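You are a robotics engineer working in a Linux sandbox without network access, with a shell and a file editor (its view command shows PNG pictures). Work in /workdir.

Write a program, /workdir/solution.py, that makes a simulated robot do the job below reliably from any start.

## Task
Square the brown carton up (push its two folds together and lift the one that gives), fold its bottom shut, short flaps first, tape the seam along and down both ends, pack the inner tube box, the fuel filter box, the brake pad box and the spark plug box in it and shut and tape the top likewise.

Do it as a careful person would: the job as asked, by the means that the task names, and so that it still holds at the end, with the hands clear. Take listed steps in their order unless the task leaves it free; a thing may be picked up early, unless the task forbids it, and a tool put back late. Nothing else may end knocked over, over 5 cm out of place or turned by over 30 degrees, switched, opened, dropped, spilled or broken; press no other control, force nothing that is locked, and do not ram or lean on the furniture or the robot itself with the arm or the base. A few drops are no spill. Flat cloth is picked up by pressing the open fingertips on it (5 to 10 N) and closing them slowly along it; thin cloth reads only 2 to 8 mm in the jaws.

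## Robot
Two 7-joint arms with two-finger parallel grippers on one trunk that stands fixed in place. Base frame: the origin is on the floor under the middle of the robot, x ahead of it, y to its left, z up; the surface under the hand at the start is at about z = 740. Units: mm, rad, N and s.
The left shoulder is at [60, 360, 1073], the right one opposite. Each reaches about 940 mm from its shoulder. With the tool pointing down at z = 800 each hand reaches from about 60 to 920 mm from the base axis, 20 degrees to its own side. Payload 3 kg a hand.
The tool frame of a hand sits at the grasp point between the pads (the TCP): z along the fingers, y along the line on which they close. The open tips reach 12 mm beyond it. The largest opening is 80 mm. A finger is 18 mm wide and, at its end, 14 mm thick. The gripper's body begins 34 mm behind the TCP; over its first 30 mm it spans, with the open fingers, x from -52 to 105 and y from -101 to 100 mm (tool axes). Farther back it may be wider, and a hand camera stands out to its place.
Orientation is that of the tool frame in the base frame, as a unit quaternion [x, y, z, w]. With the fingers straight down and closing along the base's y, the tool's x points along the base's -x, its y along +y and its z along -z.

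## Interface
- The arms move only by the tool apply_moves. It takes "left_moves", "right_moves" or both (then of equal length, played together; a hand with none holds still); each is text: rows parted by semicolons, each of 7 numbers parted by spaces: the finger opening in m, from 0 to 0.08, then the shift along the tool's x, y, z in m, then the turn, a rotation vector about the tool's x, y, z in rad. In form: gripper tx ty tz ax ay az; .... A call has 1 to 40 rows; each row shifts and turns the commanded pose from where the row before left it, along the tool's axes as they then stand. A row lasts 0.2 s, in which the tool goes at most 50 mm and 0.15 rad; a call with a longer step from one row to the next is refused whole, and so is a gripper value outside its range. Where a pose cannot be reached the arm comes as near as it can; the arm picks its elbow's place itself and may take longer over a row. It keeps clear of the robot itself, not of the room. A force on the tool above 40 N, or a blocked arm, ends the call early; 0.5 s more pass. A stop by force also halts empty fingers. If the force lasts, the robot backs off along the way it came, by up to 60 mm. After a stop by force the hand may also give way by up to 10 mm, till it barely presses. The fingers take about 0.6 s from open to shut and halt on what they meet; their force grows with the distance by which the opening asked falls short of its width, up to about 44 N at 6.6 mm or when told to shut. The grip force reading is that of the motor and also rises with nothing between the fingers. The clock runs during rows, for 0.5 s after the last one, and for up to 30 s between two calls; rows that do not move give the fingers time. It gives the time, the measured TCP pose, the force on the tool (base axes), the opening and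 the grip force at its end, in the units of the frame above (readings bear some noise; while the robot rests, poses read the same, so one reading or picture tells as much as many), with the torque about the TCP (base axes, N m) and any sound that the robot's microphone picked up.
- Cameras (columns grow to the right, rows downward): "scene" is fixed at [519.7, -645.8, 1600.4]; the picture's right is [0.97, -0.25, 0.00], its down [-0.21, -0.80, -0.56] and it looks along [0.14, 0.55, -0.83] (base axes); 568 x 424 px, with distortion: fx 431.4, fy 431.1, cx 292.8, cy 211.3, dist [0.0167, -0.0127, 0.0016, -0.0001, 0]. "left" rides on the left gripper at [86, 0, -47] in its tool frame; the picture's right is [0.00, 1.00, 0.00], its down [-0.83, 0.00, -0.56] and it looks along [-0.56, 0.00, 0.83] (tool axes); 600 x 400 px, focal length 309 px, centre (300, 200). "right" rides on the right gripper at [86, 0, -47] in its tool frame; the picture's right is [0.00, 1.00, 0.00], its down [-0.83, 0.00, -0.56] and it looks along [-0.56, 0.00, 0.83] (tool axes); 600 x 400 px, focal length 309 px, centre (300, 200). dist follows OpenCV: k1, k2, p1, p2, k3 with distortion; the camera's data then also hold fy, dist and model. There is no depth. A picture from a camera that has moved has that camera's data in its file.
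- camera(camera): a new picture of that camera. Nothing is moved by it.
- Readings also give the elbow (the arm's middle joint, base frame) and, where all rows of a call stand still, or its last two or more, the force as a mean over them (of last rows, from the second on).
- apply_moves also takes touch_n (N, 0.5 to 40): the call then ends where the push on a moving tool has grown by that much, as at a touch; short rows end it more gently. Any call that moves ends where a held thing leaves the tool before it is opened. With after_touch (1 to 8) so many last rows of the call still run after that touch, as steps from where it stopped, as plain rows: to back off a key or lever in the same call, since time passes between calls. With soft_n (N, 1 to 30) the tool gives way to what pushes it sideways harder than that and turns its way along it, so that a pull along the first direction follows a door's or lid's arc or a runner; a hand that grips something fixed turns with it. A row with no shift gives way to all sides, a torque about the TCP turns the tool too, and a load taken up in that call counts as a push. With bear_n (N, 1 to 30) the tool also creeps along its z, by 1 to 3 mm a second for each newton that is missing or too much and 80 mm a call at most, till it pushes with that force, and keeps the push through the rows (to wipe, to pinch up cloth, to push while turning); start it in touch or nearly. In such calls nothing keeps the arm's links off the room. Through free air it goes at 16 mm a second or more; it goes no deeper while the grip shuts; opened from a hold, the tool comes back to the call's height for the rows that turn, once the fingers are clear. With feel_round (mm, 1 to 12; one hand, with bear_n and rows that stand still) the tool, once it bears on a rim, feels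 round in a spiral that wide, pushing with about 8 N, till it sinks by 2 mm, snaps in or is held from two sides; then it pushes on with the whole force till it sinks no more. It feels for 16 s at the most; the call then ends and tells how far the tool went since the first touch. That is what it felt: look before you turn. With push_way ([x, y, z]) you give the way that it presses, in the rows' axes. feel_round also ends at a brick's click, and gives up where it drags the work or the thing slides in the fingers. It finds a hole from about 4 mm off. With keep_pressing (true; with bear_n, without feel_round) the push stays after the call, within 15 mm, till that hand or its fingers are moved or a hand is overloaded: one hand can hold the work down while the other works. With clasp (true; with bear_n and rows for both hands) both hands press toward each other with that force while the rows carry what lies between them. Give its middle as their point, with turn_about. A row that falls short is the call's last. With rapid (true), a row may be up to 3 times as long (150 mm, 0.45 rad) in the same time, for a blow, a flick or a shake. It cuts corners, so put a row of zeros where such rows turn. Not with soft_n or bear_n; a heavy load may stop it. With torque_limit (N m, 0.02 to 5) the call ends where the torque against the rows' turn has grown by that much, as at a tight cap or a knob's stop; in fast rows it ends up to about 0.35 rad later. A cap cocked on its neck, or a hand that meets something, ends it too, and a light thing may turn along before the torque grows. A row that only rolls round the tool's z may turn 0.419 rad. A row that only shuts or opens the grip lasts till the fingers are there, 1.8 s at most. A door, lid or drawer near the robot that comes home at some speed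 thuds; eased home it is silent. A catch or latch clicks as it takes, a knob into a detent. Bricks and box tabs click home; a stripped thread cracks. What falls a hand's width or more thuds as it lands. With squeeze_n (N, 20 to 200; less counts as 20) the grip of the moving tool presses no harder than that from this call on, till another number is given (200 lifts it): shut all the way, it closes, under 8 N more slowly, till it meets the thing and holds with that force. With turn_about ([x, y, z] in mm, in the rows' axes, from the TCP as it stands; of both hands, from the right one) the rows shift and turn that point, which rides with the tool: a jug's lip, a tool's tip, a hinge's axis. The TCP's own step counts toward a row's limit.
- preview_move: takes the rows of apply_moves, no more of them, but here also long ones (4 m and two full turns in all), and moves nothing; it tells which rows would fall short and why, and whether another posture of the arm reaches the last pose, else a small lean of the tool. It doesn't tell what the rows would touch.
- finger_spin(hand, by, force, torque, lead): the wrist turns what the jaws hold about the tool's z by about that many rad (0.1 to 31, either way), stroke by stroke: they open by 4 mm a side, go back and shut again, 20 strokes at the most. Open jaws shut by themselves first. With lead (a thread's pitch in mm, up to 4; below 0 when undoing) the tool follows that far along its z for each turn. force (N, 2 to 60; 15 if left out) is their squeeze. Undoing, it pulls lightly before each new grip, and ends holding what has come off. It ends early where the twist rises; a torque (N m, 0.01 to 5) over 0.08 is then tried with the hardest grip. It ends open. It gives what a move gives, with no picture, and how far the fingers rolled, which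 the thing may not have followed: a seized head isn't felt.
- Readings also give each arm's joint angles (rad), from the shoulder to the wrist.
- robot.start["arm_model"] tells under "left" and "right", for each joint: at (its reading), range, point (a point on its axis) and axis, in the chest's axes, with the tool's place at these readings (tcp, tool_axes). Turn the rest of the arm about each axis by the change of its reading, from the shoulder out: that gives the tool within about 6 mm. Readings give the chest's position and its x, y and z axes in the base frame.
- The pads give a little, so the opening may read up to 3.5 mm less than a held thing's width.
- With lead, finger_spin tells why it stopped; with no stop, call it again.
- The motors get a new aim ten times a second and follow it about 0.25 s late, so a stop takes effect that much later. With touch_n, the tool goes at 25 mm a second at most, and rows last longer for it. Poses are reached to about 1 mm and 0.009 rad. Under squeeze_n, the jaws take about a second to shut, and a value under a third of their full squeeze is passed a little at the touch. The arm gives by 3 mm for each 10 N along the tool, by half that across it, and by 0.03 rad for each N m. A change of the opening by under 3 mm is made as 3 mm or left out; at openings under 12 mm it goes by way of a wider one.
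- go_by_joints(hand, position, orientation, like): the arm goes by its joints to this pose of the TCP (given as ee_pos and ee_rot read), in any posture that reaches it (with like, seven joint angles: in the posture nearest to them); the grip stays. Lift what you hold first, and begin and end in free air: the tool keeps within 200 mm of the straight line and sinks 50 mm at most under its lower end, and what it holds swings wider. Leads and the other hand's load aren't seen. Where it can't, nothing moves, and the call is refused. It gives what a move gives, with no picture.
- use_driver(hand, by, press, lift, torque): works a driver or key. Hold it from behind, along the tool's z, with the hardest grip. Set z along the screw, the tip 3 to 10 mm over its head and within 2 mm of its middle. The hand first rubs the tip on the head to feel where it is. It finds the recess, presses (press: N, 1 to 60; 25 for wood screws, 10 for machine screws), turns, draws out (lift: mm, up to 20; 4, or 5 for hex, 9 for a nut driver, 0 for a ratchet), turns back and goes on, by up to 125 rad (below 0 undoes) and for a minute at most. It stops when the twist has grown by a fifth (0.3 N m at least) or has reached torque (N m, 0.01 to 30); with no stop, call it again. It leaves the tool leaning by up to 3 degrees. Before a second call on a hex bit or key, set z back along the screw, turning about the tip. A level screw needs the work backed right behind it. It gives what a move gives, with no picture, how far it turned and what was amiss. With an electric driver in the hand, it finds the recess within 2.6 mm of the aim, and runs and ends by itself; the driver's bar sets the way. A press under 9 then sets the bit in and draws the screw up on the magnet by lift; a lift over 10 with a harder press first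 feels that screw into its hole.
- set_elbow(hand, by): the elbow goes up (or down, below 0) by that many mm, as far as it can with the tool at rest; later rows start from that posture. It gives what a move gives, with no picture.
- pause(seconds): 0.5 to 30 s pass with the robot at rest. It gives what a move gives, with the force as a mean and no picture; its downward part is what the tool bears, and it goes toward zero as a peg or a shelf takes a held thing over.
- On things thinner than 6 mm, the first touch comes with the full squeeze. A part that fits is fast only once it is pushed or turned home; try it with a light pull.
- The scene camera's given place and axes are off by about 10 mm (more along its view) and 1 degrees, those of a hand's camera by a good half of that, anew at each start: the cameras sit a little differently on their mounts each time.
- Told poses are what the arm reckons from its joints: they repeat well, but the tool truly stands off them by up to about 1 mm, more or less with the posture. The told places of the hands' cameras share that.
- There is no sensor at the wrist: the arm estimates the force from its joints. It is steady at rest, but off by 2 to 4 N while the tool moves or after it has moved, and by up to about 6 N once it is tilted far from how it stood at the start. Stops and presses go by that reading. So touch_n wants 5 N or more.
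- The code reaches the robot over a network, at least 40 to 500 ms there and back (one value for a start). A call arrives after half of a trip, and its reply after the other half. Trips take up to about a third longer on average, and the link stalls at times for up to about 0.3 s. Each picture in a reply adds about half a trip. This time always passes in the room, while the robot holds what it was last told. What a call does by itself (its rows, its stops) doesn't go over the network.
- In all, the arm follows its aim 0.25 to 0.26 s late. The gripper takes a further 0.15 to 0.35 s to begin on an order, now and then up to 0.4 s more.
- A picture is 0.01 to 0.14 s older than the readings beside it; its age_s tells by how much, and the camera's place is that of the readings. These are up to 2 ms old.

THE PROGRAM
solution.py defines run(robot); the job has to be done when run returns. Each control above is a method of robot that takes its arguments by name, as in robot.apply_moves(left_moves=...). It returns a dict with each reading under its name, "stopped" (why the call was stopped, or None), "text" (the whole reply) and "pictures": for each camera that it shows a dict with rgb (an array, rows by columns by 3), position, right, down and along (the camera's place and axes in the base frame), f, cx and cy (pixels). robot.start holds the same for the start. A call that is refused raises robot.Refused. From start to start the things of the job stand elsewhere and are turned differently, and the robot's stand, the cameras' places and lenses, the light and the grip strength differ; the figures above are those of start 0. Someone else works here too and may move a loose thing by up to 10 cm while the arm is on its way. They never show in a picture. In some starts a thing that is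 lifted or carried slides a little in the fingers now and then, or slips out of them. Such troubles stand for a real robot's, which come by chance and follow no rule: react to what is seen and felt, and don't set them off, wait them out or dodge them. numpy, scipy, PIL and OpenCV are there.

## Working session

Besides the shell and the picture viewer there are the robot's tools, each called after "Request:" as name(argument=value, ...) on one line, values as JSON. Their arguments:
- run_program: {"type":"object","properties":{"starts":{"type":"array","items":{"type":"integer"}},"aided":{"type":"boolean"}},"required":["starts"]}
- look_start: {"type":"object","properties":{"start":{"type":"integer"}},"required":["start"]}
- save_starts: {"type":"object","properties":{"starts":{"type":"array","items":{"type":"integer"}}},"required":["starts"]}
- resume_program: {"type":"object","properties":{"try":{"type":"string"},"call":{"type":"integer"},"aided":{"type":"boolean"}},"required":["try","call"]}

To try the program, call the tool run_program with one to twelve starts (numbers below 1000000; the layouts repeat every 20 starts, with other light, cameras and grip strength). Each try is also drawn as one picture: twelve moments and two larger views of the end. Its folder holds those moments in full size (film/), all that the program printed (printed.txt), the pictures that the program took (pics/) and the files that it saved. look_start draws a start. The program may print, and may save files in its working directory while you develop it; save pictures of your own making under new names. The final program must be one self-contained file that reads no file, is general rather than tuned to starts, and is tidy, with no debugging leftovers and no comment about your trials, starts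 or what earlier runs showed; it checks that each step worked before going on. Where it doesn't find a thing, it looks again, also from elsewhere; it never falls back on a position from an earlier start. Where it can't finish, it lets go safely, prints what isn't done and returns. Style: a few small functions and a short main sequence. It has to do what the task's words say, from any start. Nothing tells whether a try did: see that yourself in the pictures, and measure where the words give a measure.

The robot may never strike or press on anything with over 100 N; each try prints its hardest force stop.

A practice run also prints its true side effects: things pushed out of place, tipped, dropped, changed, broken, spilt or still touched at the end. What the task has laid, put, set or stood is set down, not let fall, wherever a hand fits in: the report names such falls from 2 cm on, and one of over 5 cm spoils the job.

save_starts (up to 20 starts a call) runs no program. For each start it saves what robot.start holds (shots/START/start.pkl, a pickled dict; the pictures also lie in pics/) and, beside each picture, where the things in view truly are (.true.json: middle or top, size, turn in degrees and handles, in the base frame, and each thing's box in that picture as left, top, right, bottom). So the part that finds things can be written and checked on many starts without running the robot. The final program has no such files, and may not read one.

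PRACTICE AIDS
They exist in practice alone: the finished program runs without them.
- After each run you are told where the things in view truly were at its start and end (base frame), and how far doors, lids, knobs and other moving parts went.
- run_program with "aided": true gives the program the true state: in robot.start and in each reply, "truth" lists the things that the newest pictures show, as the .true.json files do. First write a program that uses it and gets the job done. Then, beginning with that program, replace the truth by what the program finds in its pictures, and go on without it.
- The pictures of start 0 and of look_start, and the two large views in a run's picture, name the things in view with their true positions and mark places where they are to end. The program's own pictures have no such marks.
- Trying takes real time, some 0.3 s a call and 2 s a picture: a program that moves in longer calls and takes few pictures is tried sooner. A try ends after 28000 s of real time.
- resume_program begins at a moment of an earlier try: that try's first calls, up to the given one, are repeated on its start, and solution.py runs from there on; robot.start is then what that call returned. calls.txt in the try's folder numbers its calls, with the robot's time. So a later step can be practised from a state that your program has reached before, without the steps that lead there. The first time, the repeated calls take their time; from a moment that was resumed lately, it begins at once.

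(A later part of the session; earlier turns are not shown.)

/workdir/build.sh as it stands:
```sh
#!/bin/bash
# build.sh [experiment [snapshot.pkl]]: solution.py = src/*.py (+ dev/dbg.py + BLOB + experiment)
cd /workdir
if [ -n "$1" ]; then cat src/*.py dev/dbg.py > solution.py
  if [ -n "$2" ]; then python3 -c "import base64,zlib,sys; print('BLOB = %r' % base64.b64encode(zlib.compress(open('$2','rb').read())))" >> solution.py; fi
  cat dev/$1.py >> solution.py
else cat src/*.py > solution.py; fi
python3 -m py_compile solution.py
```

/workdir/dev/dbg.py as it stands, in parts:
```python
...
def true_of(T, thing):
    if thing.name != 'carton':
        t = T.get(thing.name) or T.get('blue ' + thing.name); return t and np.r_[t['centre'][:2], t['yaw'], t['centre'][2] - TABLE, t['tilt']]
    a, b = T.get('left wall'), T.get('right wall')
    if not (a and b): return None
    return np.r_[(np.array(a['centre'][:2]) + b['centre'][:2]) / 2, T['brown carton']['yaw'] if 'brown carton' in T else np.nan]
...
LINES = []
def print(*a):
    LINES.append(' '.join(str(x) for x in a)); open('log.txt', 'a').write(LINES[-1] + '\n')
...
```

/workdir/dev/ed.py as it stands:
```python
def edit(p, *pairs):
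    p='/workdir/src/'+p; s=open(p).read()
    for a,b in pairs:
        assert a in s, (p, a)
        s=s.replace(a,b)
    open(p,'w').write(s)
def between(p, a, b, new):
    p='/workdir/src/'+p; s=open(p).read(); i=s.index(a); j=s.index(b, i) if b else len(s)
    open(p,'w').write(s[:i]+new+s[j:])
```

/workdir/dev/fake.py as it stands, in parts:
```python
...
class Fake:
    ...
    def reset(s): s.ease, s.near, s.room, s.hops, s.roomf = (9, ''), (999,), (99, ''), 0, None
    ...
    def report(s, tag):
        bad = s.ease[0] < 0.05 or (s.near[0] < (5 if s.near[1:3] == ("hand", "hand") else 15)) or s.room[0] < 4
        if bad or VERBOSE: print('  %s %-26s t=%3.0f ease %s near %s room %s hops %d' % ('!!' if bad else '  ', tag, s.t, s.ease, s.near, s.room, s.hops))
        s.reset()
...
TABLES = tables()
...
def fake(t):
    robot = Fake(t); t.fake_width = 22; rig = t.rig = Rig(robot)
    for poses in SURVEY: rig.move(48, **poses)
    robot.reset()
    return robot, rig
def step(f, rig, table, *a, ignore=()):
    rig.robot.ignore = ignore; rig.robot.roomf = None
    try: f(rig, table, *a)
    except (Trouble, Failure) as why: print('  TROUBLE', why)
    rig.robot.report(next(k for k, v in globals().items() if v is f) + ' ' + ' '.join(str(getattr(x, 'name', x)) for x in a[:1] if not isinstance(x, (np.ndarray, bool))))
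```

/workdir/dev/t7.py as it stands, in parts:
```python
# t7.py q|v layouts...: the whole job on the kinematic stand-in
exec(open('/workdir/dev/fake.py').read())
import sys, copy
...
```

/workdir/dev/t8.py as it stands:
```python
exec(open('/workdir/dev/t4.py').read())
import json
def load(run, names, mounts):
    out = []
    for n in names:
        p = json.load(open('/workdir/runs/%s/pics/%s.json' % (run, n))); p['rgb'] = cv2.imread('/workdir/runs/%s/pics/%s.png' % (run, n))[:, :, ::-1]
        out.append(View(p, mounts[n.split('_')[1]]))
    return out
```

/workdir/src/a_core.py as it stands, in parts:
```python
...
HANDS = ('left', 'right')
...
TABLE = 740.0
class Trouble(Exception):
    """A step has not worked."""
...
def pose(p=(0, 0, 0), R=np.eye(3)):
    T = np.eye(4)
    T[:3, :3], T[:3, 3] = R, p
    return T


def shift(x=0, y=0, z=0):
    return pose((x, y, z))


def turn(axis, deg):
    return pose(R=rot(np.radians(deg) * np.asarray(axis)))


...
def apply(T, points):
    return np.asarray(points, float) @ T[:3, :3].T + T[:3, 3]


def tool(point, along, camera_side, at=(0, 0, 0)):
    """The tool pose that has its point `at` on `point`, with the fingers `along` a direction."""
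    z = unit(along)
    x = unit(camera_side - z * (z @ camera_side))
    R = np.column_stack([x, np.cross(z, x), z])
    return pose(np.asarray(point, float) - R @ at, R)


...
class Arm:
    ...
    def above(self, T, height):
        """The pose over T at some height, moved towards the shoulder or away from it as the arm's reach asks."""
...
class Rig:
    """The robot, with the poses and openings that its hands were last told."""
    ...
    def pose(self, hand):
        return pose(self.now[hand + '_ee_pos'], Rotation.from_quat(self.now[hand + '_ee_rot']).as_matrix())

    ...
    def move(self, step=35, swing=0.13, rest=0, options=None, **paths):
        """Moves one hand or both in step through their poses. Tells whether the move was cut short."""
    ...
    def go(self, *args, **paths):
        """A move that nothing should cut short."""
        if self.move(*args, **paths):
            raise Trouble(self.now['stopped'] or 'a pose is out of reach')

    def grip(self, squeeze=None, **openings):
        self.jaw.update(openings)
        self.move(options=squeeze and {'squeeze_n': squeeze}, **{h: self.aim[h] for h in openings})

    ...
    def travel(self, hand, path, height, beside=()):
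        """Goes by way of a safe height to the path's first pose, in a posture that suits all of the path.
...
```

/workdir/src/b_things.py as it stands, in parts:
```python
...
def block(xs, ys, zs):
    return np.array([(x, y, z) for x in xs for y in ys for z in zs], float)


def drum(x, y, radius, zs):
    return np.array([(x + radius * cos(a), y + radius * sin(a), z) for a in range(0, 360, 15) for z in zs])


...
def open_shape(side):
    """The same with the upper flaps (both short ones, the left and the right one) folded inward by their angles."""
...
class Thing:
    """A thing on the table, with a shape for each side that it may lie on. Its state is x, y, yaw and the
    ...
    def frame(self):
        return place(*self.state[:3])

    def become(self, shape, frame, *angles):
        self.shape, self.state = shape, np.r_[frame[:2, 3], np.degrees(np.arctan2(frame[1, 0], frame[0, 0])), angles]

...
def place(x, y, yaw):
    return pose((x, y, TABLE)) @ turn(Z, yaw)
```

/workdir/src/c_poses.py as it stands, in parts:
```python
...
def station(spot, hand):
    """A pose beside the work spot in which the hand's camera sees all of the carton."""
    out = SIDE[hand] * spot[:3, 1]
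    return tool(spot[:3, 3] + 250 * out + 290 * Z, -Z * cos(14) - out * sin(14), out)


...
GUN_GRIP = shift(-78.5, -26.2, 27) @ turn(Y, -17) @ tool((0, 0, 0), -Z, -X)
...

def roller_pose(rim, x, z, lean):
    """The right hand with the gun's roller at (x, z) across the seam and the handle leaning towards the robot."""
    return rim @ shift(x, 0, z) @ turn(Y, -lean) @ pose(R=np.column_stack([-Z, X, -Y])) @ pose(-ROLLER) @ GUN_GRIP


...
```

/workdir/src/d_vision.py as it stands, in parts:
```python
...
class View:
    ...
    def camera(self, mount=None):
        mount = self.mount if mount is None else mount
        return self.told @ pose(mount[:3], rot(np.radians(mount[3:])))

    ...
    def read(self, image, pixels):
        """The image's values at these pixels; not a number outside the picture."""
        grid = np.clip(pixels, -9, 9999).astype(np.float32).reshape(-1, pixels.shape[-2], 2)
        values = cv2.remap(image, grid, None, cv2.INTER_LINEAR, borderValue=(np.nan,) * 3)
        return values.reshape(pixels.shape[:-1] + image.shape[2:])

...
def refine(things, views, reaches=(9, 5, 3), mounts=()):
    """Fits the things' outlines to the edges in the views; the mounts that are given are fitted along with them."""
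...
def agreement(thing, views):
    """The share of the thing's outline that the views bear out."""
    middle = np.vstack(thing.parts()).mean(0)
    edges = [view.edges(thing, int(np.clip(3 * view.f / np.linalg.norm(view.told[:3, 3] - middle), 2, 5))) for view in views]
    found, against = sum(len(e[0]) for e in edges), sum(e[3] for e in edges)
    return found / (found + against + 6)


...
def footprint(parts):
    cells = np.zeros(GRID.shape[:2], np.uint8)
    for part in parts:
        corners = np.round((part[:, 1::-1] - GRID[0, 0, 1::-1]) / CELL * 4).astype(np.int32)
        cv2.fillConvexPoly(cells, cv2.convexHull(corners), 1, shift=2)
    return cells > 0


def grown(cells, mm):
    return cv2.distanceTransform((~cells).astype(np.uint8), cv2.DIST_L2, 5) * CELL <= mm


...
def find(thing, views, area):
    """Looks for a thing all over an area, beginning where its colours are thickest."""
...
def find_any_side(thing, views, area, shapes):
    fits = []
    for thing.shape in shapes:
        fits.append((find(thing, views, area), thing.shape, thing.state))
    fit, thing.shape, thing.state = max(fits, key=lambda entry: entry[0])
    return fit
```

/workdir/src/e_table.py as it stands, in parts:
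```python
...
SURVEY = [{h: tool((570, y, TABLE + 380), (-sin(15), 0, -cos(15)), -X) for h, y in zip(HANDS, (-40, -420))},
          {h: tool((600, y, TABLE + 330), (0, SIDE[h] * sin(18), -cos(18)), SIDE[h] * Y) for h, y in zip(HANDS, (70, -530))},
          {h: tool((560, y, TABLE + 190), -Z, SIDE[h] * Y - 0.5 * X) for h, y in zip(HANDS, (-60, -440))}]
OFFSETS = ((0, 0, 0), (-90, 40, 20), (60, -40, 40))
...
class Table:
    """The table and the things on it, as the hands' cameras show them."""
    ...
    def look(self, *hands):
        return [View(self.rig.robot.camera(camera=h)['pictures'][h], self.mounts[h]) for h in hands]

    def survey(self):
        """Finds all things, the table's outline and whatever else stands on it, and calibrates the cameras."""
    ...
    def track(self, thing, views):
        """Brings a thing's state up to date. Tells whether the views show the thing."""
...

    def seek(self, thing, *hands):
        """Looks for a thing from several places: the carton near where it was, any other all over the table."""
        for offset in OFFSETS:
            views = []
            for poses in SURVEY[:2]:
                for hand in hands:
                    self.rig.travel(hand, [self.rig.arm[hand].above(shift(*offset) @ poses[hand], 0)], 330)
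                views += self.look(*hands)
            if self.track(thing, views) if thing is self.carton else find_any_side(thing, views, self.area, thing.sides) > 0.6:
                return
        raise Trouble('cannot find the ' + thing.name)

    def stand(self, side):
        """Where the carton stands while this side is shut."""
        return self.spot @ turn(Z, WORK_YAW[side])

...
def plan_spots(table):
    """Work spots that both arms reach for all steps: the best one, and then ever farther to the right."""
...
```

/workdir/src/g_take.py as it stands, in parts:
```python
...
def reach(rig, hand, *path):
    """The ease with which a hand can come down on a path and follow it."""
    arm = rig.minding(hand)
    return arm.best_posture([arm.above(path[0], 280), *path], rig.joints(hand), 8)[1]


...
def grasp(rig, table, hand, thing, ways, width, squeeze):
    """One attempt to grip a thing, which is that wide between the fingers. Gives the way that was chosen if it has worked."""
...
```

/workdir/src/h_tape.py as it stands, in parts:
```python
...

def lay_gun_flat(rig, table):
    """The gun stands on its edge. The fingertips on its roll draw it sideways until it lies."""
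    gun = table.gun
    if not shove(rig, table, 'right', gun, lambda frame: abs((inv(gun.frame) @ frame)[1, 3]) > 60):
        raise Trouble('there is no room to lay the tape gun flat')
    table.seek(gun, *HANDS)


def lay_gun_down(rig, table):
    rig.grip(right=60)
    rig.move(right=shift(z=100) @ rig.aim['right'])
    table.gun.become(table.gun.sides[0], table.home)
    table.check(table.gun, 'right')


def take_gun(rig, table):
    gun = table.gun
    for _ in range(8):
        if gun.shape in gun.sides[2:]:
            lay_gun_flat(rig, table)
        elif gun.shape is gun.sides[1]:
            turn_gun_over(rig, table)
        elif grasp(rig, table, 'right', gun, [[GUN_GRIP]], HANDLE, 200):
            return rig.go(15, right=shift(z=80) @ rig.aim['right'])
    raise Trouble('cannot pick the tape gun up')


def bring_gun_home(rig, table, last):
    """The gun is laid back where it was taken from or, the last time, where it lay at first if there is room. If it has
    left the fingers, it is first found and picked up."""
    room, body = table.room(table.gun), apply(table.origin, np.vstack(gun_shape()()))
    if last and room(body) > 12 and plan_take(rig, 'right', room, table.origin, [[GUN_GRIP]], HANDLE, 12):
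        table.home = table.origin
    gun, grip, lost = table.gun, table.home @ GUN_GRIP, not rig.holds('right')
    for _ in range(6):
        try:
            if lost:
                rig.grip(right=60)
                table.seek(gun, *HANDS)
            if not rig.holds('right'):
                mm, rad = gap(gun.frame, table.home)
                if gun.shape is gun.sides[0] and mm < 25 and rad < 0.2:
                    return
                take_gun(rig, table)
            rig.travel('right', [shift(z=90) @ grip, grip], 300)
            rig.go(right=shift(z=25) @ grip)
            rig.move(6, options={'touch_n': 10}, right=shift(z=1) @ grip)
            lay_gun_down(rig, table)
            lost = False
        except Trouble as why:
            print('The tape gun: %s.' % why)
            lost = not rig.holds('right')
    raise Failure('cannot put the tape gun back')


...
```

View /workdir/v/a.png

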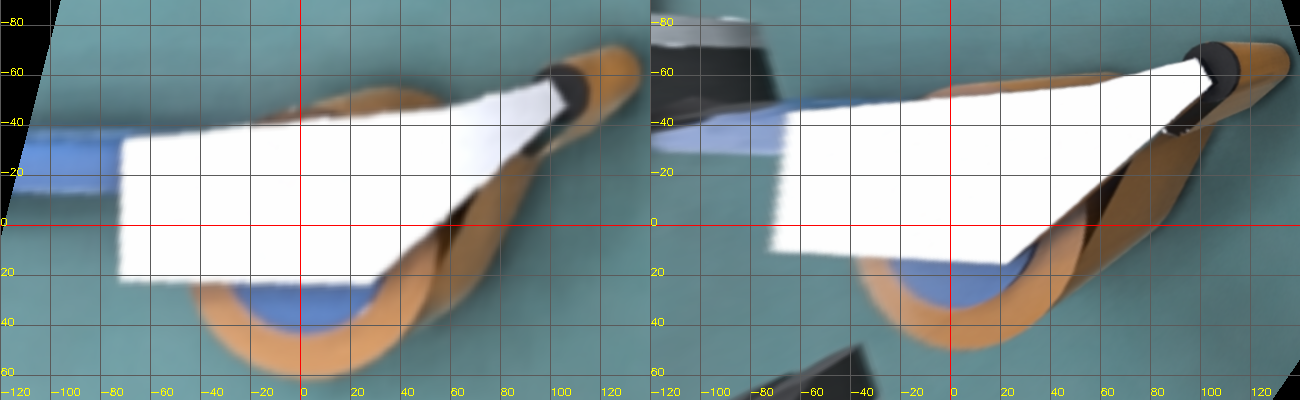

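```bash
cd /workdir && cat > dev/t9.py <<'EOF'
exec(open('/workdir/dev/t8.py').read())
d = pickle.load(open('/workdir/runs/089_start131/snap_332.pkl', 'rb'))
def make(extra):
    def gun_shape(roll=0, spin=0, height=29):
        parts = [drum(0, 0, 54, (-24.5, 24)), block((-189, -59.5), (-37.5, -15.5), (-13, 12)), drum(104.5, -59.2, 12, (-26.5, 25))] + extra
        parts = [apply(shift(z=height) @ turn(X, roll) @ turn(Z, spin), part) for part in parts]
        return lambda: parts
    return gun_shape(), gun_shape(180, 0, 27), gun_shape(-90, -21.2, 54), gun_shape(90, 6.5, 59)
plate = np.array([(x, y, z) for x, y in ((-70, -39), (-71, 19), (27, 20), (105, -52), (99, -61)) for z in (-29, -27)], float)
tape = np.array([(x, y, z) for x, y in ((40, 35), (94, -35), (50, -15)) for z in (-24, 24)], float)
for extra in ([], [plate], [plate, tape]):
    gun = Thing('tape gun', 'orange', *make(extra)); print(len(extra))
    for run, names in (('094_start131', ['438_left', '439_right', '442_left', '443_right']), ('094_start131', ['459_left', '460_right', '463_left', '464_right']), ('089_start131', ['383_left', '384_right', '387_left', '388_right']), ('094_start131', ['386_left', '387_right', '390_left', '391_right'])):
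        views = load(run, names, d['mounts']); line = ''
        for gun.shape in gun.sides: line += '%.2f %s  ' % (find(gun, views, d['area']), gun.state.astype(int))
        print(line)
    for name, state, side in (('450_right', (622, -706, 87), 1), ('427_right', (701, -624, 22), 0), ('467_right', (417.6, -638, 106.7), 1)):
        views = load('094_start131', [name], d['mounts']); gun.shape, gun.state = gun.sides[side], np.array(state, float); refine([gun], views, (14, 8, 4, 3)); print('   %.2f' % agreement(gun, views), gun.state, end='')
    print()
EOF
python3 dev/t9.py
```

```text
0
0.68 [ 630 -705  -75]  0.55 [ 631 -705  -49]  0.34 [ 653 -692  -50]  0.39 [ 633 -670  -49]  
0.77 [ 424 -643  -82]  0.93 [ 424 -644  107]  0.45 [ 448 -644   83]  0.37 [ 444 -645   73]  
0.44 [ 644 -265   33]  0.46 [ 646 -264   52]  0.83 [ 658 -284   32]  0.65 [ 657 -287   30]  
0.94 [ 749 -379   28]  0.63 [ 749 -379   50]  0.64 [ 731 -361   47]  0.52 [ 755 -409   26]  
   0.94 [ 621.79 -706.96   87.26]   0.81 [ 701.46 -623.89   22.2 ]   0.94 [ 419.12 -637.78  105.9 ]
1
0.67 [ 631 -704  -74]  0.96 [ 630 -707   87]  0.52 [ 606 -682   87]  0.49 [ 682 -736  -51]  
0.78 [ 424 -643  -53]  0.84 [ 424 -644  107]  0.40 [ 432 -619  -23]  0.26 [ 442 -644 -114]  
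0.42 [ 644 -264   34]  0.45 [ 660 -302  173]  0.80 [ 657 -284   32]  0.60 [ 657 -287   30]  
0.95 [ 749 -379   28]  0.74 [ 749 -379 -169]  0.54 [ 730 -362   47]  0.53 [ 755 -411   26]  
   0.93 [ 621.8  -706.88   87.29]   0.87 [ 701.24 -624.04   22.18]   0.94 [ 419.12 -637.78  105.9 ]
2
0.71 [ 632 -706  146]  0.94 [ 630 -707   87]  0.31 [ 648 -686  -50]  0.46 [ 682 -736  -51]  
0.75 [ 425 -643  -59]  0.86 [ 424 -644  107]  0.31 [ 450 -608   83]  0.26 [ 442 -644 -114]  
0.40 [ 643 -264   34]  0.48 [ 643 -264   54]  0.84 [ 658 -284   32]  0.60 [ 656 -287   30]  
0.92 [ 748 -380   28]  0.74 [ 750 -379 -169]  0.55 [ 730 -362   47]  0.48 [ 748 -413   26]  
   0.86 [ 621.66 -706.99   87.25]   0.89 [ 701.14 -624.1    22.17]   0.94 [ 419.12 -637.78  105.9 ]
```

```bash
cd /workdir && python3 - <<'EOF'
exec(open('/workdir/dev/ed.py').read())
edit('b_things.py', ("""    parts = [drum(0, 0, 54, (-24.5, 24)), block((-189, -59.5), (-37.5, -15.5), (-13, 12)), drum(104.5, -59.2, 12, (-26.5, 25))]
""", """    plate = np.array([(x, y, z) for x, y in ((-70, -39), (-71, 19), (27, 20), (105, -52), (99, -61)) for z in (-29, -27)])
    parts = [drum(0, 0, 54, (-24.5, 24)), block((-189, -59.5), (-37.5, -15.5), (-13, 12)), drum(104.5, -59.2, 12, (-26.5, 25)), plate]
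"""))
between('e_table.py', "    def seek(", "    def stand(", '''    def look_from(self, poses, height):
        for hand, T in poses.items():
            self.rig.travel(hand, [self.rig.arm[hand].above(T, 0)], height)
        return self.look(*poses)

    def seek(self, thing, *hands):
        """Looks for a thing from several places: the carton near where it was, any other all over the table and
        then from right above."""
        for offset in OFFSETS:
            views = [view for poses in SURVEY[:2] for view in self.look_from({h: shift(*offset) @ poses[h] for h in hands}, 330)]
            if thing is self.carton:
                if self.track(thing, views):
                    return
            elif find_any_side(thing, views, self.area, thing.sides) > 0.4:
                hand = min(hands, key=lambda h: abs(thing.state[1] - SURVEY[0][h][1, 3]))
                views += self.look_from({hand: pose(thing.frame[:3, 3] + (20, 0, 360), SURVEY[0][hand][:3, :3])}, 330)
                if find_any_side(thing, views, grown(footprint(thing.parts()), 100), thing.sides) > 0.65:
                    return
        raise Trouble('cannot find the ' + thing.name)

''')
edit('e_table.py', ("""            for hand in hands:
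                self.rig.travel(hand, [shift(*offset) @ station(self.stand('bottom'), hand)], 290)
            views, fits = self.look(*hands), []
""", """            views, fits = self.look_from({h: shift(*offset) @ station(self.stand('bottom'), h) for h in hands}, 290), []
"""))
EOF
cat > dev/t10.py <<'EOF'
exec(open('/workdir/dev/fake.py').read())
VERBOSE = False
for n in (1, 6, 15):
    t = TABLES[n]; t.spot = plan_spots(t)[0]; robot, rig = fake(t); t.carton.become(open_shape('bottom'), t.stand('bottom'), 0, 0, 0, 0)
    for offset in OFFSETS:
        for poses in SURVEY[:2]: step(lambda rig, t: t.look_from({h: shift(*offset) @ poses[h] for h in HANDS}, 330), rig, t) if 0 else (t.look_from({h: shift(*offset) @ poses[h] for h in HANDS}, 330), robot.report('survey %s' % (offset,)))
    for offset in OFFSETS:
        t.look_from({h: shift(*offset) @ station(t.stand('bottom'), h) for h in HANDS}, 290); robot.report('station %s' % (offset,))
    if n == 1:
      for x in (380, 550, 720, 850):
        for y in (-850, -650, -450, -240, -220, 0, 250):
            t.look_from(SURVEY[1], 330); robot.reset(); hand = min(HANDS, key=lambda h: abs(y - SURVEY[0][h][1, 3]))
            try: t.look_from({hand: pose((x + 20, y, TABLE + 360), SURVEY[0][hand][:3, :3])}, 330)
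            except Trouble as e: print(x, y, e)
            robot.report('over %d %d' % (x, y))
EOF
python3 dev/t10.py
```

```text
(no output)
```

```bash
cd /workdir && cat > dev/e25.py <<'EOF'
PEEK = False
def run(robot):
    rig = Rig(robot); table = Table(rig); table.survey(); gun = table.gun
    for roll, spin, z in ((-86, -21.2, 112), (86, 6.5, 145)):
      try:
        take_gun(rig, table); best = (-9, None)
        for yaw in range(0, 360, 30):
          for x, y in ((680, -620), (600, -650), (560, -600)):
            T = place(x, y, yaw) @ shift(z=z) @ turn(X, roll) @ turn(Z, spin) @ shift(z=-29) @ GUN_GRIP
            best = max(best, (reach(rig, 'right', T, T @ shift(z=-60)), T), key=lambda e: e[0])
        T = best[1]; print('ease', best[0], T[:3, 3]); rig.travel('right', [T, T @ shift(z=-60)], 280)
        rig.grip(right=80); rig.move(right=T @ shift(z=-60)); rig.move(right=shift(z=150) @ rig.aim['right'])
        rig.robot.camera(camera='scene'); print('true', true_of(rig.robot.T, gun))
        bring_gun_home(rig, table, False)
      except Exception: print('Error', traceback.format_exc()[-300:])
    builtins.print('\n'.join(l[:170] for l in LINES))
EOF
./build.sh e25
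```

```text
(no output)
```

Request:
run_program(starts=[1], aided=true)

```text
start 1: the program ran to its end; ended at 196 s after 94 calls; force stops 0; side effects: none; picture: runs/095_start1/film.png
truly, at the start (base frame, mm): brown carton middle [636.0, -125.0, 742.0], turned -59.0 degrees; inner tube box middle [682.0, 72.0, 762.0], turned 164.0 degrees; brown carton inside top [593.0, -151.0, 818.0], turned -59.0 degrees; fuel filter box middle [777.0, 184.0, 760.0], turned 27.0 degrees; brake pad box middle [548.0, 164.0, 751.0], turned -5.0 degrees; spark plug box middle [489.0, 73.0, 753.0], turned 83.0 degrees; brown carton left bottom flap middle [543.0, -146.0, 748.0], turned to 0.0 degrees (shut 90.0, open 0.0); brown carton front bottom flap middle [556.0, -174.0, 742.0], turned to 0.0 degrees (shut 90.0, open 0.0); brown carton back bottom flap middle [634.0, -302.0, 751.0], turned to 0.0 degrees (shut 90.0, open 0.0); brown carton left wall middle [620.0, -99.0, 748.0], turned to 2.0 degrees (shut 90.0, open 0.0); brown carton right bottom flap middle [653.0, -325.0, 744.0], turned to -0.0 degrees (shut 90.0, open 0.0); brown carton back wall middle [714.0, -253.0, 751.0], turned to 178.0 degrees (shut 90.0, open 0.0); brown carton left top flap middle [697.0, -52.0, 748.0], turned to 0.0 degrees (shut 90.0, open 0.0); brown carton front top flap middle [716.0, -76.0, 742.0], turned to 0.0 degrees (shut 90.0, open 0.0); brown carton back top flap middle [794.0, -204.0, 751.0], turned to 0.0 degrees (shut 90.0, open 0.0); blue tape gun middle [661.0, -525.0, 769.0], turned 30.0 degrees
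truly, at the end (base frame, mm): brown carton middle [636.0, -125.0, 742.0], turned -59.0 degrees; inner tube box middle [682.0, 72.0, 762.0], turned 164.0 degrees; brown carton inside top [593.0, -151.0, 818.0], turned -59.0 degrees; fuel filter box middle [777.0, 184.0, 760.0], turned 27.0 degrees; brake pad box middle [548.0, 164.0, 751.0], turned -5.0 degrees; spark plug box middle [489.0, 73.0, 753.0], turned 83.0 degrees; blue tape gun middle [664.0, -524.0, 769.0], turned 30.0 degrees; brown carton right bottom flap middle [653.0, -325.0, 744.0], turned to -0.0 degrees (shut 90.0, open 0.0); brown carton back bottom flap middle [634.0, -302.0, 751.0], turned to 0.0 degrees (shut 90.0, open 0.0); brown carton right wall middle [730.0, -278.0, 744.0], turned to 2.0 degrees (shut 90.0, open 0.0); brown carton back wall middle [714.0, -253.0, 751.0], turned to 178.0 degrees (shut 90.0, open 0.0); brown carton left top flap middle [697.0, -52.0, 748.0], turned to 0.0 degrees (shut 90.0, open 0.0); brown carton left wall middle [620.0, -99.0, 748.0], turned to 2.0 degrees (shut 90.0, open 0.0); brown carton front top flap middle [716.0, -76.0, 742.0], turned to 0.0 degrees (shut 90.0, open 0.0); brown carton left bottom flap middle [543.0, -146.0, 748.0], turned to 0.0 degrees (shut 90.0, open 0.0); brown carton right top flap middle [806.0, -231.0, 744.0], turned to -0.0 degrees (shut 90.0, open 0.0)
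truly, parts that move: brown carton left bottom flap turns from 90 (shut) to 0 (open) degrees: 0 at the start, 0 to 0 on the way, 0 at the end; brown carton front bottom flap turns from 90 (shut) to 0 (open) degrees: 0 at the start, 0 to 0 on the way, 0 at the end; brown carton back bottom flap turns from 90 (shut) to 0 (open) degrees: 0 at the start, 0 to 0 on the way, 0 at the end; brown carton left wall turns from 90 (shut) to 0 (open) degrees: 2 at the start, 2 to 2 on the way, 2 at the end; brown carton right bottom flap turns from 90 (shut) to 0 (open) degrees: -0 at the start, -0 to -0 on the way, -0 at the end; brown carton back wall turns from 90 (shut) to 0 (open) degrees: 178 at the start, 178 to 178 on the way, 178 at the end; brown carton left top flap turns from 90 (shut) to 0 (open) degrees: 0 at the start, 0 to 0 on the way, 0 at the end; brown carton front top flap turns from 90 (shut) to 0 (open) degrees: 0 at the start, 0 to 0 on the way, 0 at the end
  #11 t=16 see tape True 0.84 was [ 688.7 -499.2   29.9] is [ 688.7 -500.2   30.1] true [ 661. -525.   30.   29.    0.] 
== take_gun  done at call 15 t=23
ease 0.5 [ 557.2 -579.3  847.9]
true [ 526. -629.  -90.   29.    0.]
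  #33 t=71 see tape True 0.85 was [ 536.3 -666.4  -89.3] is [ 534.6 -666.8  -89.4] true [ 526. -629.  -90.   29.    0.] 
== take_gun  done at call 37 t=78
  #43 t=88 see tape True 0.85 was [ 688.7 -499.2   29.9] is [ 689.5 -500.2   30.4] true [ 662. -525.   30.   29.    0.] 
== bring_gun_home False done at call 43 t=88
  #45 t=91 see tape True 0.85 was [ 689.5 -500.2   30.4] is [ 689.6 -500.3   30.4] true [ 662. -525.   30.   29.    0.] 
== take_gun  done at call 49 t=98
ease 0.5 [ 605.  -620.4  850. ]
true [ 684. -694.    1.  157.   98.]
  #67 t=145 see tape True 0.95 was [ 691.4 -676.3    8.8] is [ 685.9 -669.9    8.9] true [ 649. -665.    9.   27.  174.] 
  #80 t=173 see tape True 0.95 was [ 688.7 -499.2   29.9] is [ 707.5 -491.9   29.3] true [ 681. -519.   29.   29.    0.] 
== turn_gun_over  done at call 80 t=173
  #84 t=182 see tape True 0.85 was [ 707.5 -491.9   29.3] is [ 709.2 -493.7   29.4] true [ 681. -519.   29.   29.    0.] 
== take_gun  done at call 88 t=188
  #94 t=196 see tape True 0.85 was [ 688.7 -499.2   29.9] is [ 691.4 -498.4   30.3] true [ 664. -524.   30.   29.    0.] 
== bring_gun_home False done at call 94 t=196
```

```bash
cd /workdir && cat > dev/e25.py <<'EOF'
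PEEK = False
def run(robot):
    rig = Rig(robot); table = Table(rig); table.survey(); gun = table.gun
    try:
        take_gun(rig, table); best = (-9, None)
        for yaw in range(0, 360, 30):
          for x, y in ((680, -620), (600, -650), (560, -600)):
            F = place(x, y, yaw); T = F @ shift(z=104) @ turn(X, -88) @ turn(Z, -21.2) @ shift(z=-29) @ GUN_GRIP
            out = pose(-190 * F[:3, 0]) @ T
            best = max(best, (reach(rig, 'right', T, out), T, out), key=lambda e: e[0])
        T = best[1]; print('ease', best[0], T[:3, 3]); rig.travel('right', [T, best[2]], 280)
        rig.grip(right=80); rig.robot.camera(camera='scene'); print('true', true_of(rig.robot.T, gun))
        rig.move(12, right=best[2]); rig.move(right=shift(z=150) @ rig.aim['right'])
        rig.robot.camera(camera='scene'); t = true_of(rig.robot.T, gun); print('true', t)
        if 60 < t[4] < 120: bring_gun_home(rig, table, False)
    except Exception: print('Error', traceback.format_exc()[-300:])
    builtins.print('\n'.join(l[:170] for l in LINES))
EOF
./build.sh e25
```

```text
(no output)
```

Request:
run_program(starts=[1], aided=true)

```text
start 1: the program ran to its end; ended at 31 s after 16 calls; force stops 1, the hardest at 97 N; side effects: pc gun is still touched; picture: runs/096_start1/film.png
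truly, at the start (base frame, mm): brown carton middle [636.0, -125.0, 742.0], turned -59.0 degrees; inner tube box middle [682.0, 72.0, 762.0], turned 164.0 degrees; brown carton inside top [593.0, -151.0, 818.0], turned -59.0 degrees; fuel filter box middle [777.0, 184.0, 760.0], turned 27.0 degrees; brake pad box middle [548.0, 164.0, 751.0], turned -5.0 degrees; spark plug box middle [489.0, 73.0, 753.0], turned 83.0 degrees; brown carton left bottom flap middle [543.0, -146.0, 748.0], turned to 0.0 degrees (shut 90.0, open 0.0); brown carton front bottom flap middle [556.0, -174.0, 742.0], turned to 0.0 degrees (shut 90.0, open 0.0); brown carton back bottom flap middle [634.0, -302.0, 751.0], turned to 0.0 degrees (shut 90.0, open 0.0); brown carton left wall middle [620.0, -99.0, 748.0], turned to 2.0 degrees (shut 90.0, open 0.0); brown carton right bottom flap middle [653.0, -325.0, 744.0], turned to -0.0 degrees (shut 90.0, open 0.0); brown carton back wall middle [714.0, -253.0, 751.0], turned to 178.0 degrees (shut 90.0, open 0.0); brown carton left top flap middle [697.0, -52.0, 748.0], turned to 0.0 degrees (shut 90.0, open 0.0); brown carton front top flap middle [716.0, -76.0, 742.0], turned to 0.0 degrees (shut 90.0, open 0.0); brown carton back top flap middle [794.0, -204.0, 751.0], turned to 0.0 degrees (shut 90.0, open 0.0); blue tape gun middle [661.0, -525.0, 769.0], turned 30.0 degrees
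truly, at the end (base frame, mm): brown carton middle [636.0, -125.0, 742.0], turned -59.0 degrees; inner tube box middle [682.0, 72.0, 762.0], turned 164.0 degrees; brown carton inside top [593.0, -151.0, 818.0], turned -59.0 degrees; fuel filter box middle [777.0, 184.0, 760.0], turned 27.0 degrees; spark plug box middle [489.0, 73.0, 753.0], turned 83.0 degrees; blue tape gun middle [583.0, -616.0, 840.0], turned -60.0 degrees; brown carton left wall middle [620.0, -99.0, 748.0], turned to 2.0 degrees (shut 90.0, open 0.0); brown carton left bottom flap middle [543.0, -146.0, 748.0], turned to 0.0 degrees (shut 90.0, open 0.0); brown carton front bottom flap middle [556.0, -174.0, 742.0], turned to 0.0 degrees (shut 90.0, open 0.0); brown carton left top flap middle [697.0, -52.0, 748.0], turned to 0.0 degrees (shut 90.0, open 0.0); brown carton front top flap middle [716.0, -76.0, 742.0], turned to 0.0 degrees (shut 90.0, open 0.0); brown carton right bottom flap middle [653.0, -325.0, 744.0], turned to -0.0 degrees (shut 90.0, open 0.0); brown carton back bottom flap middle [634.0, -302.0, 751.0], turned to 0.0 degrees (shut 90.0, open 0.0); brown carton back wall middle [714.0, -253.0, 751.0], turned to 178.0 degrees (shut 90.0, open 0.0); brown carton back top flap middle [794.0, -204.0, 751.0], turned to 0.0 degrees (shut 90.0, open 0.0)
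truly, parts that move: brown carton left bottom flap turns from 90 (shut) to 0 (open) degrees: 0 at the start, 0 to 0 on the way, 0 at the end; brown carton front bottom flap turns from 90 (shut) to 0 (open) degrees: 0 at the start, 0 to 0 on the way, 0 at the end; brown carton back bottom flap turns from 90 (shut) to 0 (open) degrees: 0 at the start, 0 to 0 on the way, 0 at the end; brown carton left wall turns from 90 (shut) to 0 (open) degrees: 2 at the start, 2 to 2 on the way, 2 at the end; brown carton right bottom flap turns from 90 (shut) to 0 (open) degrees: -0 at the start, -0 to -0 on the way, -0 at the end; brown carton back wall turns from 90 (shut) to 0 (open) degrees: 178 at the start, 178 to 178 on the way, 178 at the end; brown carton left top flap turns from 90 (shut) to 0 (open) degrees: 0 at the start, 0 to 0 on the way, 0 at the end; brown carton front top flap turns from 90 (shut) to 0 (open) degrees: 0 at the start, 0 to 0 on the way, 0 at the end
  #11 t=17 see tape True 0.84 was [ 688.7 -499.3   29.9] is [ 688.8 -500.3   30. ] true [ 661. -525.   30.   29.    0.] 
== take_gun  done at call 15 t=24
ease 0.36908965896701107 [ 557.1 -579.3  840. ]
   #16 t=31 stopped in row 26 (right hand): the force on the tool passed its limit at 97 N (the readings are from after the stop); the commanded pose is now the measured 
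Error ^^^^^^^^^^^^
  File "solution.py", line 263, in go
    raise Trouble(self.now['stopped'] or 'a pose is out of reach')
<run_path>.Trouble: stopped in row 26 (right h
```

```bash
cd /workdir && sed -i 's/shift(z=104) @ turn(X, -88)/shift(z=113) @ turn(X, -88)/' dev/e25.py && ./build.sh e25
```

```text
(no output)
```

Request:
run_program(starts=[1], aided=true)

```text
start 1: the program ran to its end; ended at 2747 s after 867 calls; force stops 3, the hardest at 40 N; side effects: none; picture: runs/097_start1/film.png
truly, at the start (base frame, mm): brown carton middle [636.0, -125.0, 742.0], turned -59.0 degrees; inner tube box middle [682.0, 72.0, 762.0], turned 164.0 degrees; brown carton inside top [593.0, -151.0, 818.0], turned -59.0 degrees; fuel filter box middle [777.0, 184.0, 760.0], turned 27.0 degrees; brake pad box middle [548.0, 164.0, 751.0], turned -5.0 degrees; spark plug box middle [489.0, 73.0, 753.0], turned 83.0 degrees; brown carton left bottom flap middle [543.0, -146.0, 748.0], turned to 0.0 degrees (shut 90.0, open 0.0); brown carton front bottom flap middle [556.0, -174.0, 742.0], turned to 0.0 degrees (shut 90.0, open 0.0); brown carton back bottom flap middle [634.0, -302.0, 751.0], turned to 0.0 degrees (shut 90.0, open 0.0); brown carton left wall middle [620.0, -99.0, 748.0], turned to 2.0 degrees (shut 90.0, open 0.0); brown carton right bottom flap middle [653.0, -325.0, 744.0], turned to -0.0 degrees (shut 90.0, open 0.0); brown carton back wall middle [714.0, -253.0, 751.0], turned to 178.0 degrees (shut 90.0, open 0.0); brown carton left top flap middle [697.0, -52.0, 748.0], turned to 0.0 degrees (shut 90.0, open 0.0); brown carton front top flap middle [716.0, -76.0, 742.0], turned to 0.0 degrees (shut 90.0, open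 0.0); brown carton back top flap middle [794.0, -204.0, 751.0], turned to 0.0 degrees (shut 90.0, open 0.0); blue tape gun middle [661.0, -525.0, 769.0], turned 30.0 degrees
truly, at the end (base frame, mm): brown carton middle [636.0, -125.0, 742.0], turned -59.0 degrees; inner tube box middle [682.0, 72.0, 762.0], turned 164.0 degrees; brown carton inside top [593.0, -151.0, 819.0], turned -59.0 degrees; fuel filter box middle [777.0, 184.0, 760.0], turned 27.0 degrees; brake pad box middle [548.0, 164.0, 751.0], turned -5.0 degrees; spark plug box middle [489.0, 73.0, 753.0], turned 83.0 degrees; blue tape gun middle [545.0, -411.0, 789.0], turned -88.0 degrees; brown carton left top flap middle [697.0, -52.0, 748.0], turned to 0.0 degrees (shut 90.0, open 0.0); brown carton left wall middle [620.0, -99.0, 748.0], turned to 2.0 degrees (shut 90.0, open 0.0); brown carton front top flap middle [716.0, -76.0, 742.0], turned to 0.1 degrees (shut 90.0, open 0.0); brown carton back bottom flap middle [634.0, -302.0, 751.0], turned to 0.0 degrees (shut 90.0, open 0.0); brown carton right bottom flap middle [653.0, -325.0, 744.0], turned to -0.0 degrees (shut 90.0, open 0.0); brown carton left bottom flap middle [543.0, -146.0, 748.0], turned to 0.4 degrees (shut 90.0, open 0.0); brown carton front bottom flap middle [556.0, -174.0, 742.0], turned to -0.0 degrees (shut 90.0, open 0.0); brown carton back wall middle [714.0, -252.0, 751.0], turned to 178.0 degrees (shut 90.0, open 0.0)
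truly, parts that move: brown carton left bottom flap turns from 90 (shut) to 0 (open) degrees: 0 at the start, 0 to 0.4 on the way, 0.4 at the end; brown carton front bottom flap turns from 90 (shut) to 0 (open) degrees: 0 at the start, 0 to 0 on the way, -0 at the end; brown carton back bottom flap turns from 90 (shut) to 0 (open) degrees: 0 at the start, 0 to 0 on the way, 0 at the end; brown carton left wall turns from 90 (shut) to 0 (open) degrees: 2 at the start, 2 to 2 on the way, 2 at the end; brown carton right bottom flap turns from 90 (shut) to 0 (open) degrees: -0 at the start, -0 to -0 on the way, -0 at the end; brown carton back wall turns from 90 (shut) to 0 (open) degrees: 178 at the start, 178 to 178 on the way, 178 at the end; brown carton left top flap turns from 90 (shut) to 0 (open) degrees: 0 at the start, 0 to 0 on the way, 0 at the end; brown carton front top flap turns from 90 (shut) to 0 (open) degrees: 0 at the start, 0 to 0.1 on the way, 0.1 at the end
was [ 523.8 -473.7  -86.7] is [ 523.8 -473.5  -85.8] true [ 519. -435.  -86.   49.   90.] 
  #745 t=2383 see tape True 0.94 was [ 593.1 -513.5  -85.8] is [ 593.8 -513.9  -85.3] true [ 590. -475.  -86.   49.   90.] 
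== shove tape gun True [ 70.1 -40.2   1.5]
  #757 t=2424 see tape True 0.95 was [ 594.4 -513.7  -86.7] is [ 594.2 -514.   -85.1] true [ 590. -475.  -86.   49.   90.] 
  #761 t=2432 see tape True 0.95 was [ 531.4 -497.2  -85.1] is [ 535.3 -497.7  -86. ] true [ 532. -459.  -87.   49.   90.] 
== shove tape gun True [-59.1  16.    0.7]
  #773 t=2471 see tape True 0.95 was [ 535.9 -497.9  -87.4] is [ 535.7 -497.7  -85.9] true [ 532. -459.  -87.   49.   90.] 
  #777 t=2478 see tape True 0.93 was [ 473.  -480.8  -85.9] is [ 475.4 -481.3  -86.2] true [ 472. -443.  -87.   49.   90.] 
== shove tape gun True [-60.5  16.5   1.3]
  #789 t=2519 see tape True 0.93 was [ 476.2 -481.4  -87.7] is [ 475.5 -481.6  -86.1] true [ 472. -443.  -87.   49.   90.] 
  #793 t=2527 see tape True 0.95 was [ 540.5 -481.6  -86.1] is [ 539.5 -482.4  -86.1] true [ 536. -443.  -87.   49.   90.] 
== shove tape gun True [63.2 -1.   1.6]
  #805 t=2567 see tape True 0.95 was [ 540.  -482.1  -87.4] is [ 539.7 -482.4  -86. ] true [ 536. -443.  -87.   49.   90.] 
  #809 t=2574 see tape True 0.94 was [ 477.  -465.6  -86. ] is [ 479.3 -466.1  -86.7] true [ 476. -427.  -88.   49.   90.] 
== shove tape gun True [-60.8  16.1   0.7]
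  #821 t=2615 see tape True 0.93 was [ 479.6 -466.2  -88.2] is [ 479.2 -466.3  -86.6] true [ 476. -427.  -88.   49.   90.] 
  #825 t=2622 see tape True 0.95 was [ 544.2 -466.3  -86.6] is [ 544.2 -465.9  -86.7] true [ 541. -427.  -88.   49.   90.] 
== shove tape gun True [64.6  0.3  1.5]
  #837 t=2664 see tape True 0.95 was [ 544.9 -465.8  -88.1] is [ 543.7 -465.7  -86.6] true [ 541. -427.  -88.   49.   90.] 
  #841 t=2671 see tape True 0.92 was [ 480.9 -448.9  -86.6] is [ 483.9 -449.3  -87.2] true [ 481. -410.  -88.   49.   90.] 
== shove tape gun True [-61.   16.5   0.9]
  #853 t=2712 see tape True 0.93 was [ 484.1 -449.3  -88.8] is [ 484.4 -449.4  -87.3] true [ 481. -410.  -88.   49.   90.] 
  #857 t=2720 see tape True 0.95 was [ 549.4 -449.4  -87.3] is [ 548.4 -450.1  -87.1] true [ 545. -411.  -88.   49.   90.] 
== shove tape gun True [64.3 -0.8  1.7]
The tape gun: cannot pick the tape gun up.
Error  table, *a, **k); snapshot(rig, table, name + ' ' + ' '.join(str(getattr(x, 'name', x)) for x in a[:1] if not isinstance(x, np.ndarray))); return out
  File "soluti
```

```bash
cd /workdir && python3 - <<'EOF'
exec(open('/workdir/dev/ed.py').read())
between('h_tape.py', "def lay_gun_flat(", "def lay_gun_down(", '''def lay_gun_flat(rig, table):
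    """The gun stands on its edge. It is carried home by its roll and is tipped over there."""
    down = [table.home @ shift(y=70, z=z) @ roll_grip(tilt) for z, tilt in ((50, 0), (8, 0), (2, 25), (1, 52))]
    if grasp(rig, table, 'right', table.gun, [[roll_grip(0)]], 50, 200):
        rig.travel('right', down, 330)
        rig.go(12, 0.08, right=down[1:])
        rig.grip(right=80)
        rig.go(12, right=down[-1] @ shift(z=-70))
        table.seek(table.gun, *HANDS)


''')
edit('h_tape.py', ("    for _ in range(8):\n        if gun.shape in", "    for _ in range(6):\n        if gun.shape in"))
edit('c_poses.py', ("def roller_pose(", '''def roll_grip(tilt):
    """The fingers on the roll of a gun that stands on its edge and is tipped to the right."""
    return shift(y=-29) @ turn(X, tilt) @ tool((0, 29, 98), -Z, -X)


def roller_pose('''))
EOF
head -8 runs/097_start1/log.txt | cut -c1-160; grep -n "stopped" runs/097_start1/log.txt | cut -c1-160; sed -n '14,26p' runs/097_start1/calls.txt | tr '\n' ';'
cat > dev/e25.py <<'EOF'
PEEK = False
def run(robot):
    rig = Rig(robot); table = Table(rig); table.survey(); gun = table.gun
    try:
        take_gun(rig, table); best = (-9, None)
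        for yaw in range(0, 360, 30):
          for x, y in ((680, -620), (600, -650), (560, -600)):
            F = place(x, y, yaw); T = F @ shift(z=113) @ turn(X, -88) @ turn(Z, -21.2) @ shift(z=-29) @ GUN_GRIP
            out = pose(-190 * F[:3, 0]) @ T
            best = max(best, (reach(rig, 'right', T, out), T, out), key=lambda e: e[0])
        T = best[1]; print('ease', best[0], T[:3, 3]); rig.travel('right', [T, best[2]], 280)
        rig.grip(right=80)
        rig.move(12, right=best[2]); rig.move(right=shift(z=150) @ rig.aim['right'])
        rig.robot.camera(camera='scene'); t = true_of(rig.robot.T, gun); print('true', t)
        if 60 < t[4] < 120:
            table.seek(gun, *HANDS); print(gun.sides.index(gun.shape)); lay_gun_flat(rig, table); print(gun.sides.index(gun.shape), gun.state)
            rig.robot.camera(camera='scene'); print('true', true_of(rig.robot.T, gun))
    except Exception: print('Error', traceback.format_exc()[-300:])
    builtins.print('\n'.join(l[:170] for l in LINES))
EOF
./build.sh e25
```

```text
  #11 t=18 see tape True 0.84 was [ 688.9 -499.1   30. ] is [ 688.1 -500.8   30.2] true [ 661. -525.   30.   29.    0.] 
== take_gun  done at call 15 t=25
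ease 0.3757508712826289 [ 557.1 -579.3  849. ]
true [ 582. -621.  -56.   67.   90.]
true [ 493. -473.  -59.  181.   99.]
  #34 t=87 see tape True 0.95 was [ 504.4 -326.9  -79.8] is [ 506.4 -328.   -80.5] true [ 499. -288.  -81.   50.   90.] 
   #36 t=92 stopped in row 9 (right hand): the force on the tool passed its limit at 40 N (the readings are from after the stop); the commanded pose is now the 
  #38 t=93 see tape False 0.06 was [ 458.9 -410.3  -80.5] is [ 458.9 -410.3  -80.5] true [ 496. -296.  -82.   49.   90.] 
7:   #36 t=92 stopped in row 9 (right hand): the force on the tool passed its limit at 40 N (the readings are from after the stop); the commanded pose is now th
11:   #58 t=167 stopped in row 16 (right hand): the force on the tool passed its limit at 40 N (the readings are from after the stop); the commanded pose is now
18:   #96 t=286 stopped in row 3 (right hand): the force on the tool passed its limit at 40 N (the readings are from after the stop); the commanded pose is now 
14 23.0 s apply_moves;15 24.8 s apply_moves;16 31.7 s apply_moves;17 33.3 s apply_moves;18 33.3 s camera;19 37.9 s apply_moves;20 39.5 s apply_moves;21 39.5 s camera;22 40.7 s apply_moves;23 43.9 s apply_moves;24 48.1 s apply_moves;25 48.1 s camera;26 48.2 s camera;
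```

Request:
run_program(starts=[1], aided=true)

```text
start 1: the program ran to its end; ended at 73 s after 31 calls; force stops 0; side effects: none; picture: runs/098_start1/film.png
truly, at the start (base frame, mm): brown carton middle [636.0, -125.0, 742.0], turned -59.0 degrees; inner tube box middle [682.0, 72.0, 762.0], turned 164.0 degrees; brown carton inside top [593.0, -151.0, 818.0], turned -59.0 degrees; fuel filter box middle [777.0, 184.0, 760.0], turned 27.0 degrees; brake pad box middle [548.0, 164.0, 751.0], turned -5.0 degrees; spark plug box middle [489.0, 73.0, 753.0], turned 83.0 degrees; brown carton left bottom flap middle [543.0, -146.0, 748.0], turned to 0.0 degrees (shut 90.0, open 0.0); brown carton front bottom flap middle [556.0, -174.0, 742.0], turned to 0.0 degrees (shut 90.0, open 0.0); brown carton back bottom flap middle [634.0, -302.0, 751.0], turned to 0.0 degrees (shut 90.0, open 0.0); brown carton left wall middle [620.0, -99.0, 748.0], turned to 2.0 degrees (shut 90.0, open 0.0); brown carton right bottom flap middle [653.0, -325.0, 744.0], turned to -0.0 degrees (shut 90.0, open 0.0); brown carton back wall middle [714.0, -253.0, 751.0], turned to 178.0 degrees (shut 90.0, open 0.0); brown carton left top flap middle [697.0, -52.0, 748.0], turned to 0.0 degrees (shut 90.0, open 0.0); brown carton front top flap middle [716.0, -76.0, 742.0], turned to 0.0 degrees (shut 90.0, open 0.0); brown carton back top flap middle [794.0, -204.0, 751.0], turned to 0.0 degrees (shut 90.0, open 0.0); blue tape gun middle [661.0, -525.0, 769.0], turned 30.0 degrees
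truly, at the end (base frame, mm): inner tube box middle [682.0, 72.0, 762.0], turned 164.0 degrees; brown carton inside top [596.0, -147.0, 818.0], turned -59.0 degrees; fuel filter box middle [777.0, 184.0, 760.0], turned 27.0 degrees; brake pad box middle [548.0, 164.0, 751.0], turned -5.0 degrees; spark plug box middle [489.0, 73.0, 753.0], turned 83.0 degrees; brown carton back bottom flap middle [636.0, -298.0, 751.0], turned to 0.5 degrees (shut 90.0, open 0.0); brown carton right bottom flap middle [655.0, -322.0, 744.0], turned to -0.1 degrees (shut 90.0, open 0.0); blue tape gun middle [466.0, -163.0, 768.0], turned -15.0 degrees; brown carton front bottom flap middle [558.0, -170.0, 742.0], turned to -0.0 degrees (shut 90.0, open 0.0); brown carton back wall middle [716.0, -250.0, 751.0], turned to 178.0 degrees (shut 90.0, open 0.0); brown carton left bottom flap middle [546.0, -142.0, 748.0], turned to 0.4 degrees (shut 90.0, open 0.0); brown carton left wall middle [623.0, -96.0, 748.0], turned to 2.0 degrees (shut 90.0, open 0.0); brown carton back top flap middle [796.0, -201.0, 751.0], turned to 0.0 degrees (shut 90.0, open 0.0); brown carton left top flap middle [700.0, -49.0, 748.0], turned to 0.0 degrees (shut 90.0, open 0.0); brown carton front top flap middle [719.0, -73.0, 742.0], turned to 0.1 degrees (shut 90.0, open 0.0)
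truly, parts that move: brown carton left bottom flap turns from 90 (shut) to 0 (open) degrees: 0 at the start, 0 to 0.4 on the way, 0.4 at the end; brown carton front bottom flap turns from 90 (shut) to 0 (open) degrees: 0 at the start, 0 to 0 on the way, -0 at the end; brown carton back bottom flap turns from 90 (shut) to 0 (open) degrees: 0 at the start, 0 to 0.5 on the way, 0.5 at the end; brown carton left wall turns from 90 (shut) to 0 (open) degrees: 2 at the start, 2 to 2 on the way, 2 at the end; brown carton right bottom flap turns from 90 (shut) to 0 (open) degrees: -0 at the start, -0.1 to -0 on the way, -0.1 at the end; brown carton back wall turns from 90 (shut) to 0 (open) degrees: 178 at the start, 178 to 178 on the way, 178 at the end; brown carton left top flap turns from 90 (shut) to 0 (open) degrees: 0 at the start, 0 to 0 on the way, 0 at the end; brown carton front top flap turns from 90 (shut) to 0 (open) degrees: 0 at the start, 0 to 0.1 on the way, 0.1 at the end
  #11 t=17 see tape True 0.84 was [ 688.9 -499.2   30.1] is [ 688.3 -500.8   30.2] true [ 661. -525.   30.   29.    0.] 
== take_gun  done at call 15 t=24
ease 0.3782340169584796 [ 557.1 -579.3  849. ]
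true [ 497. -481.  -61.  173.  100.]
   #22 t=45 heard: thud
0
   #31 t=73 right hand out of reach, approached as far as the arm can: row 9 (row 9: the arm would meet the other arm; short by 28.0 mm and 0.122 rad)
Error ^^^^^^^^^^^^^^^
  File "solution.py", line 308, in travel
    self.go(48, **{hand: [up, over, path[0]]})
    ~~~~~~~^^^^^^^^^^^^^^^^^^^^^^^^^^^^^^^^^^^
  File "solu
```

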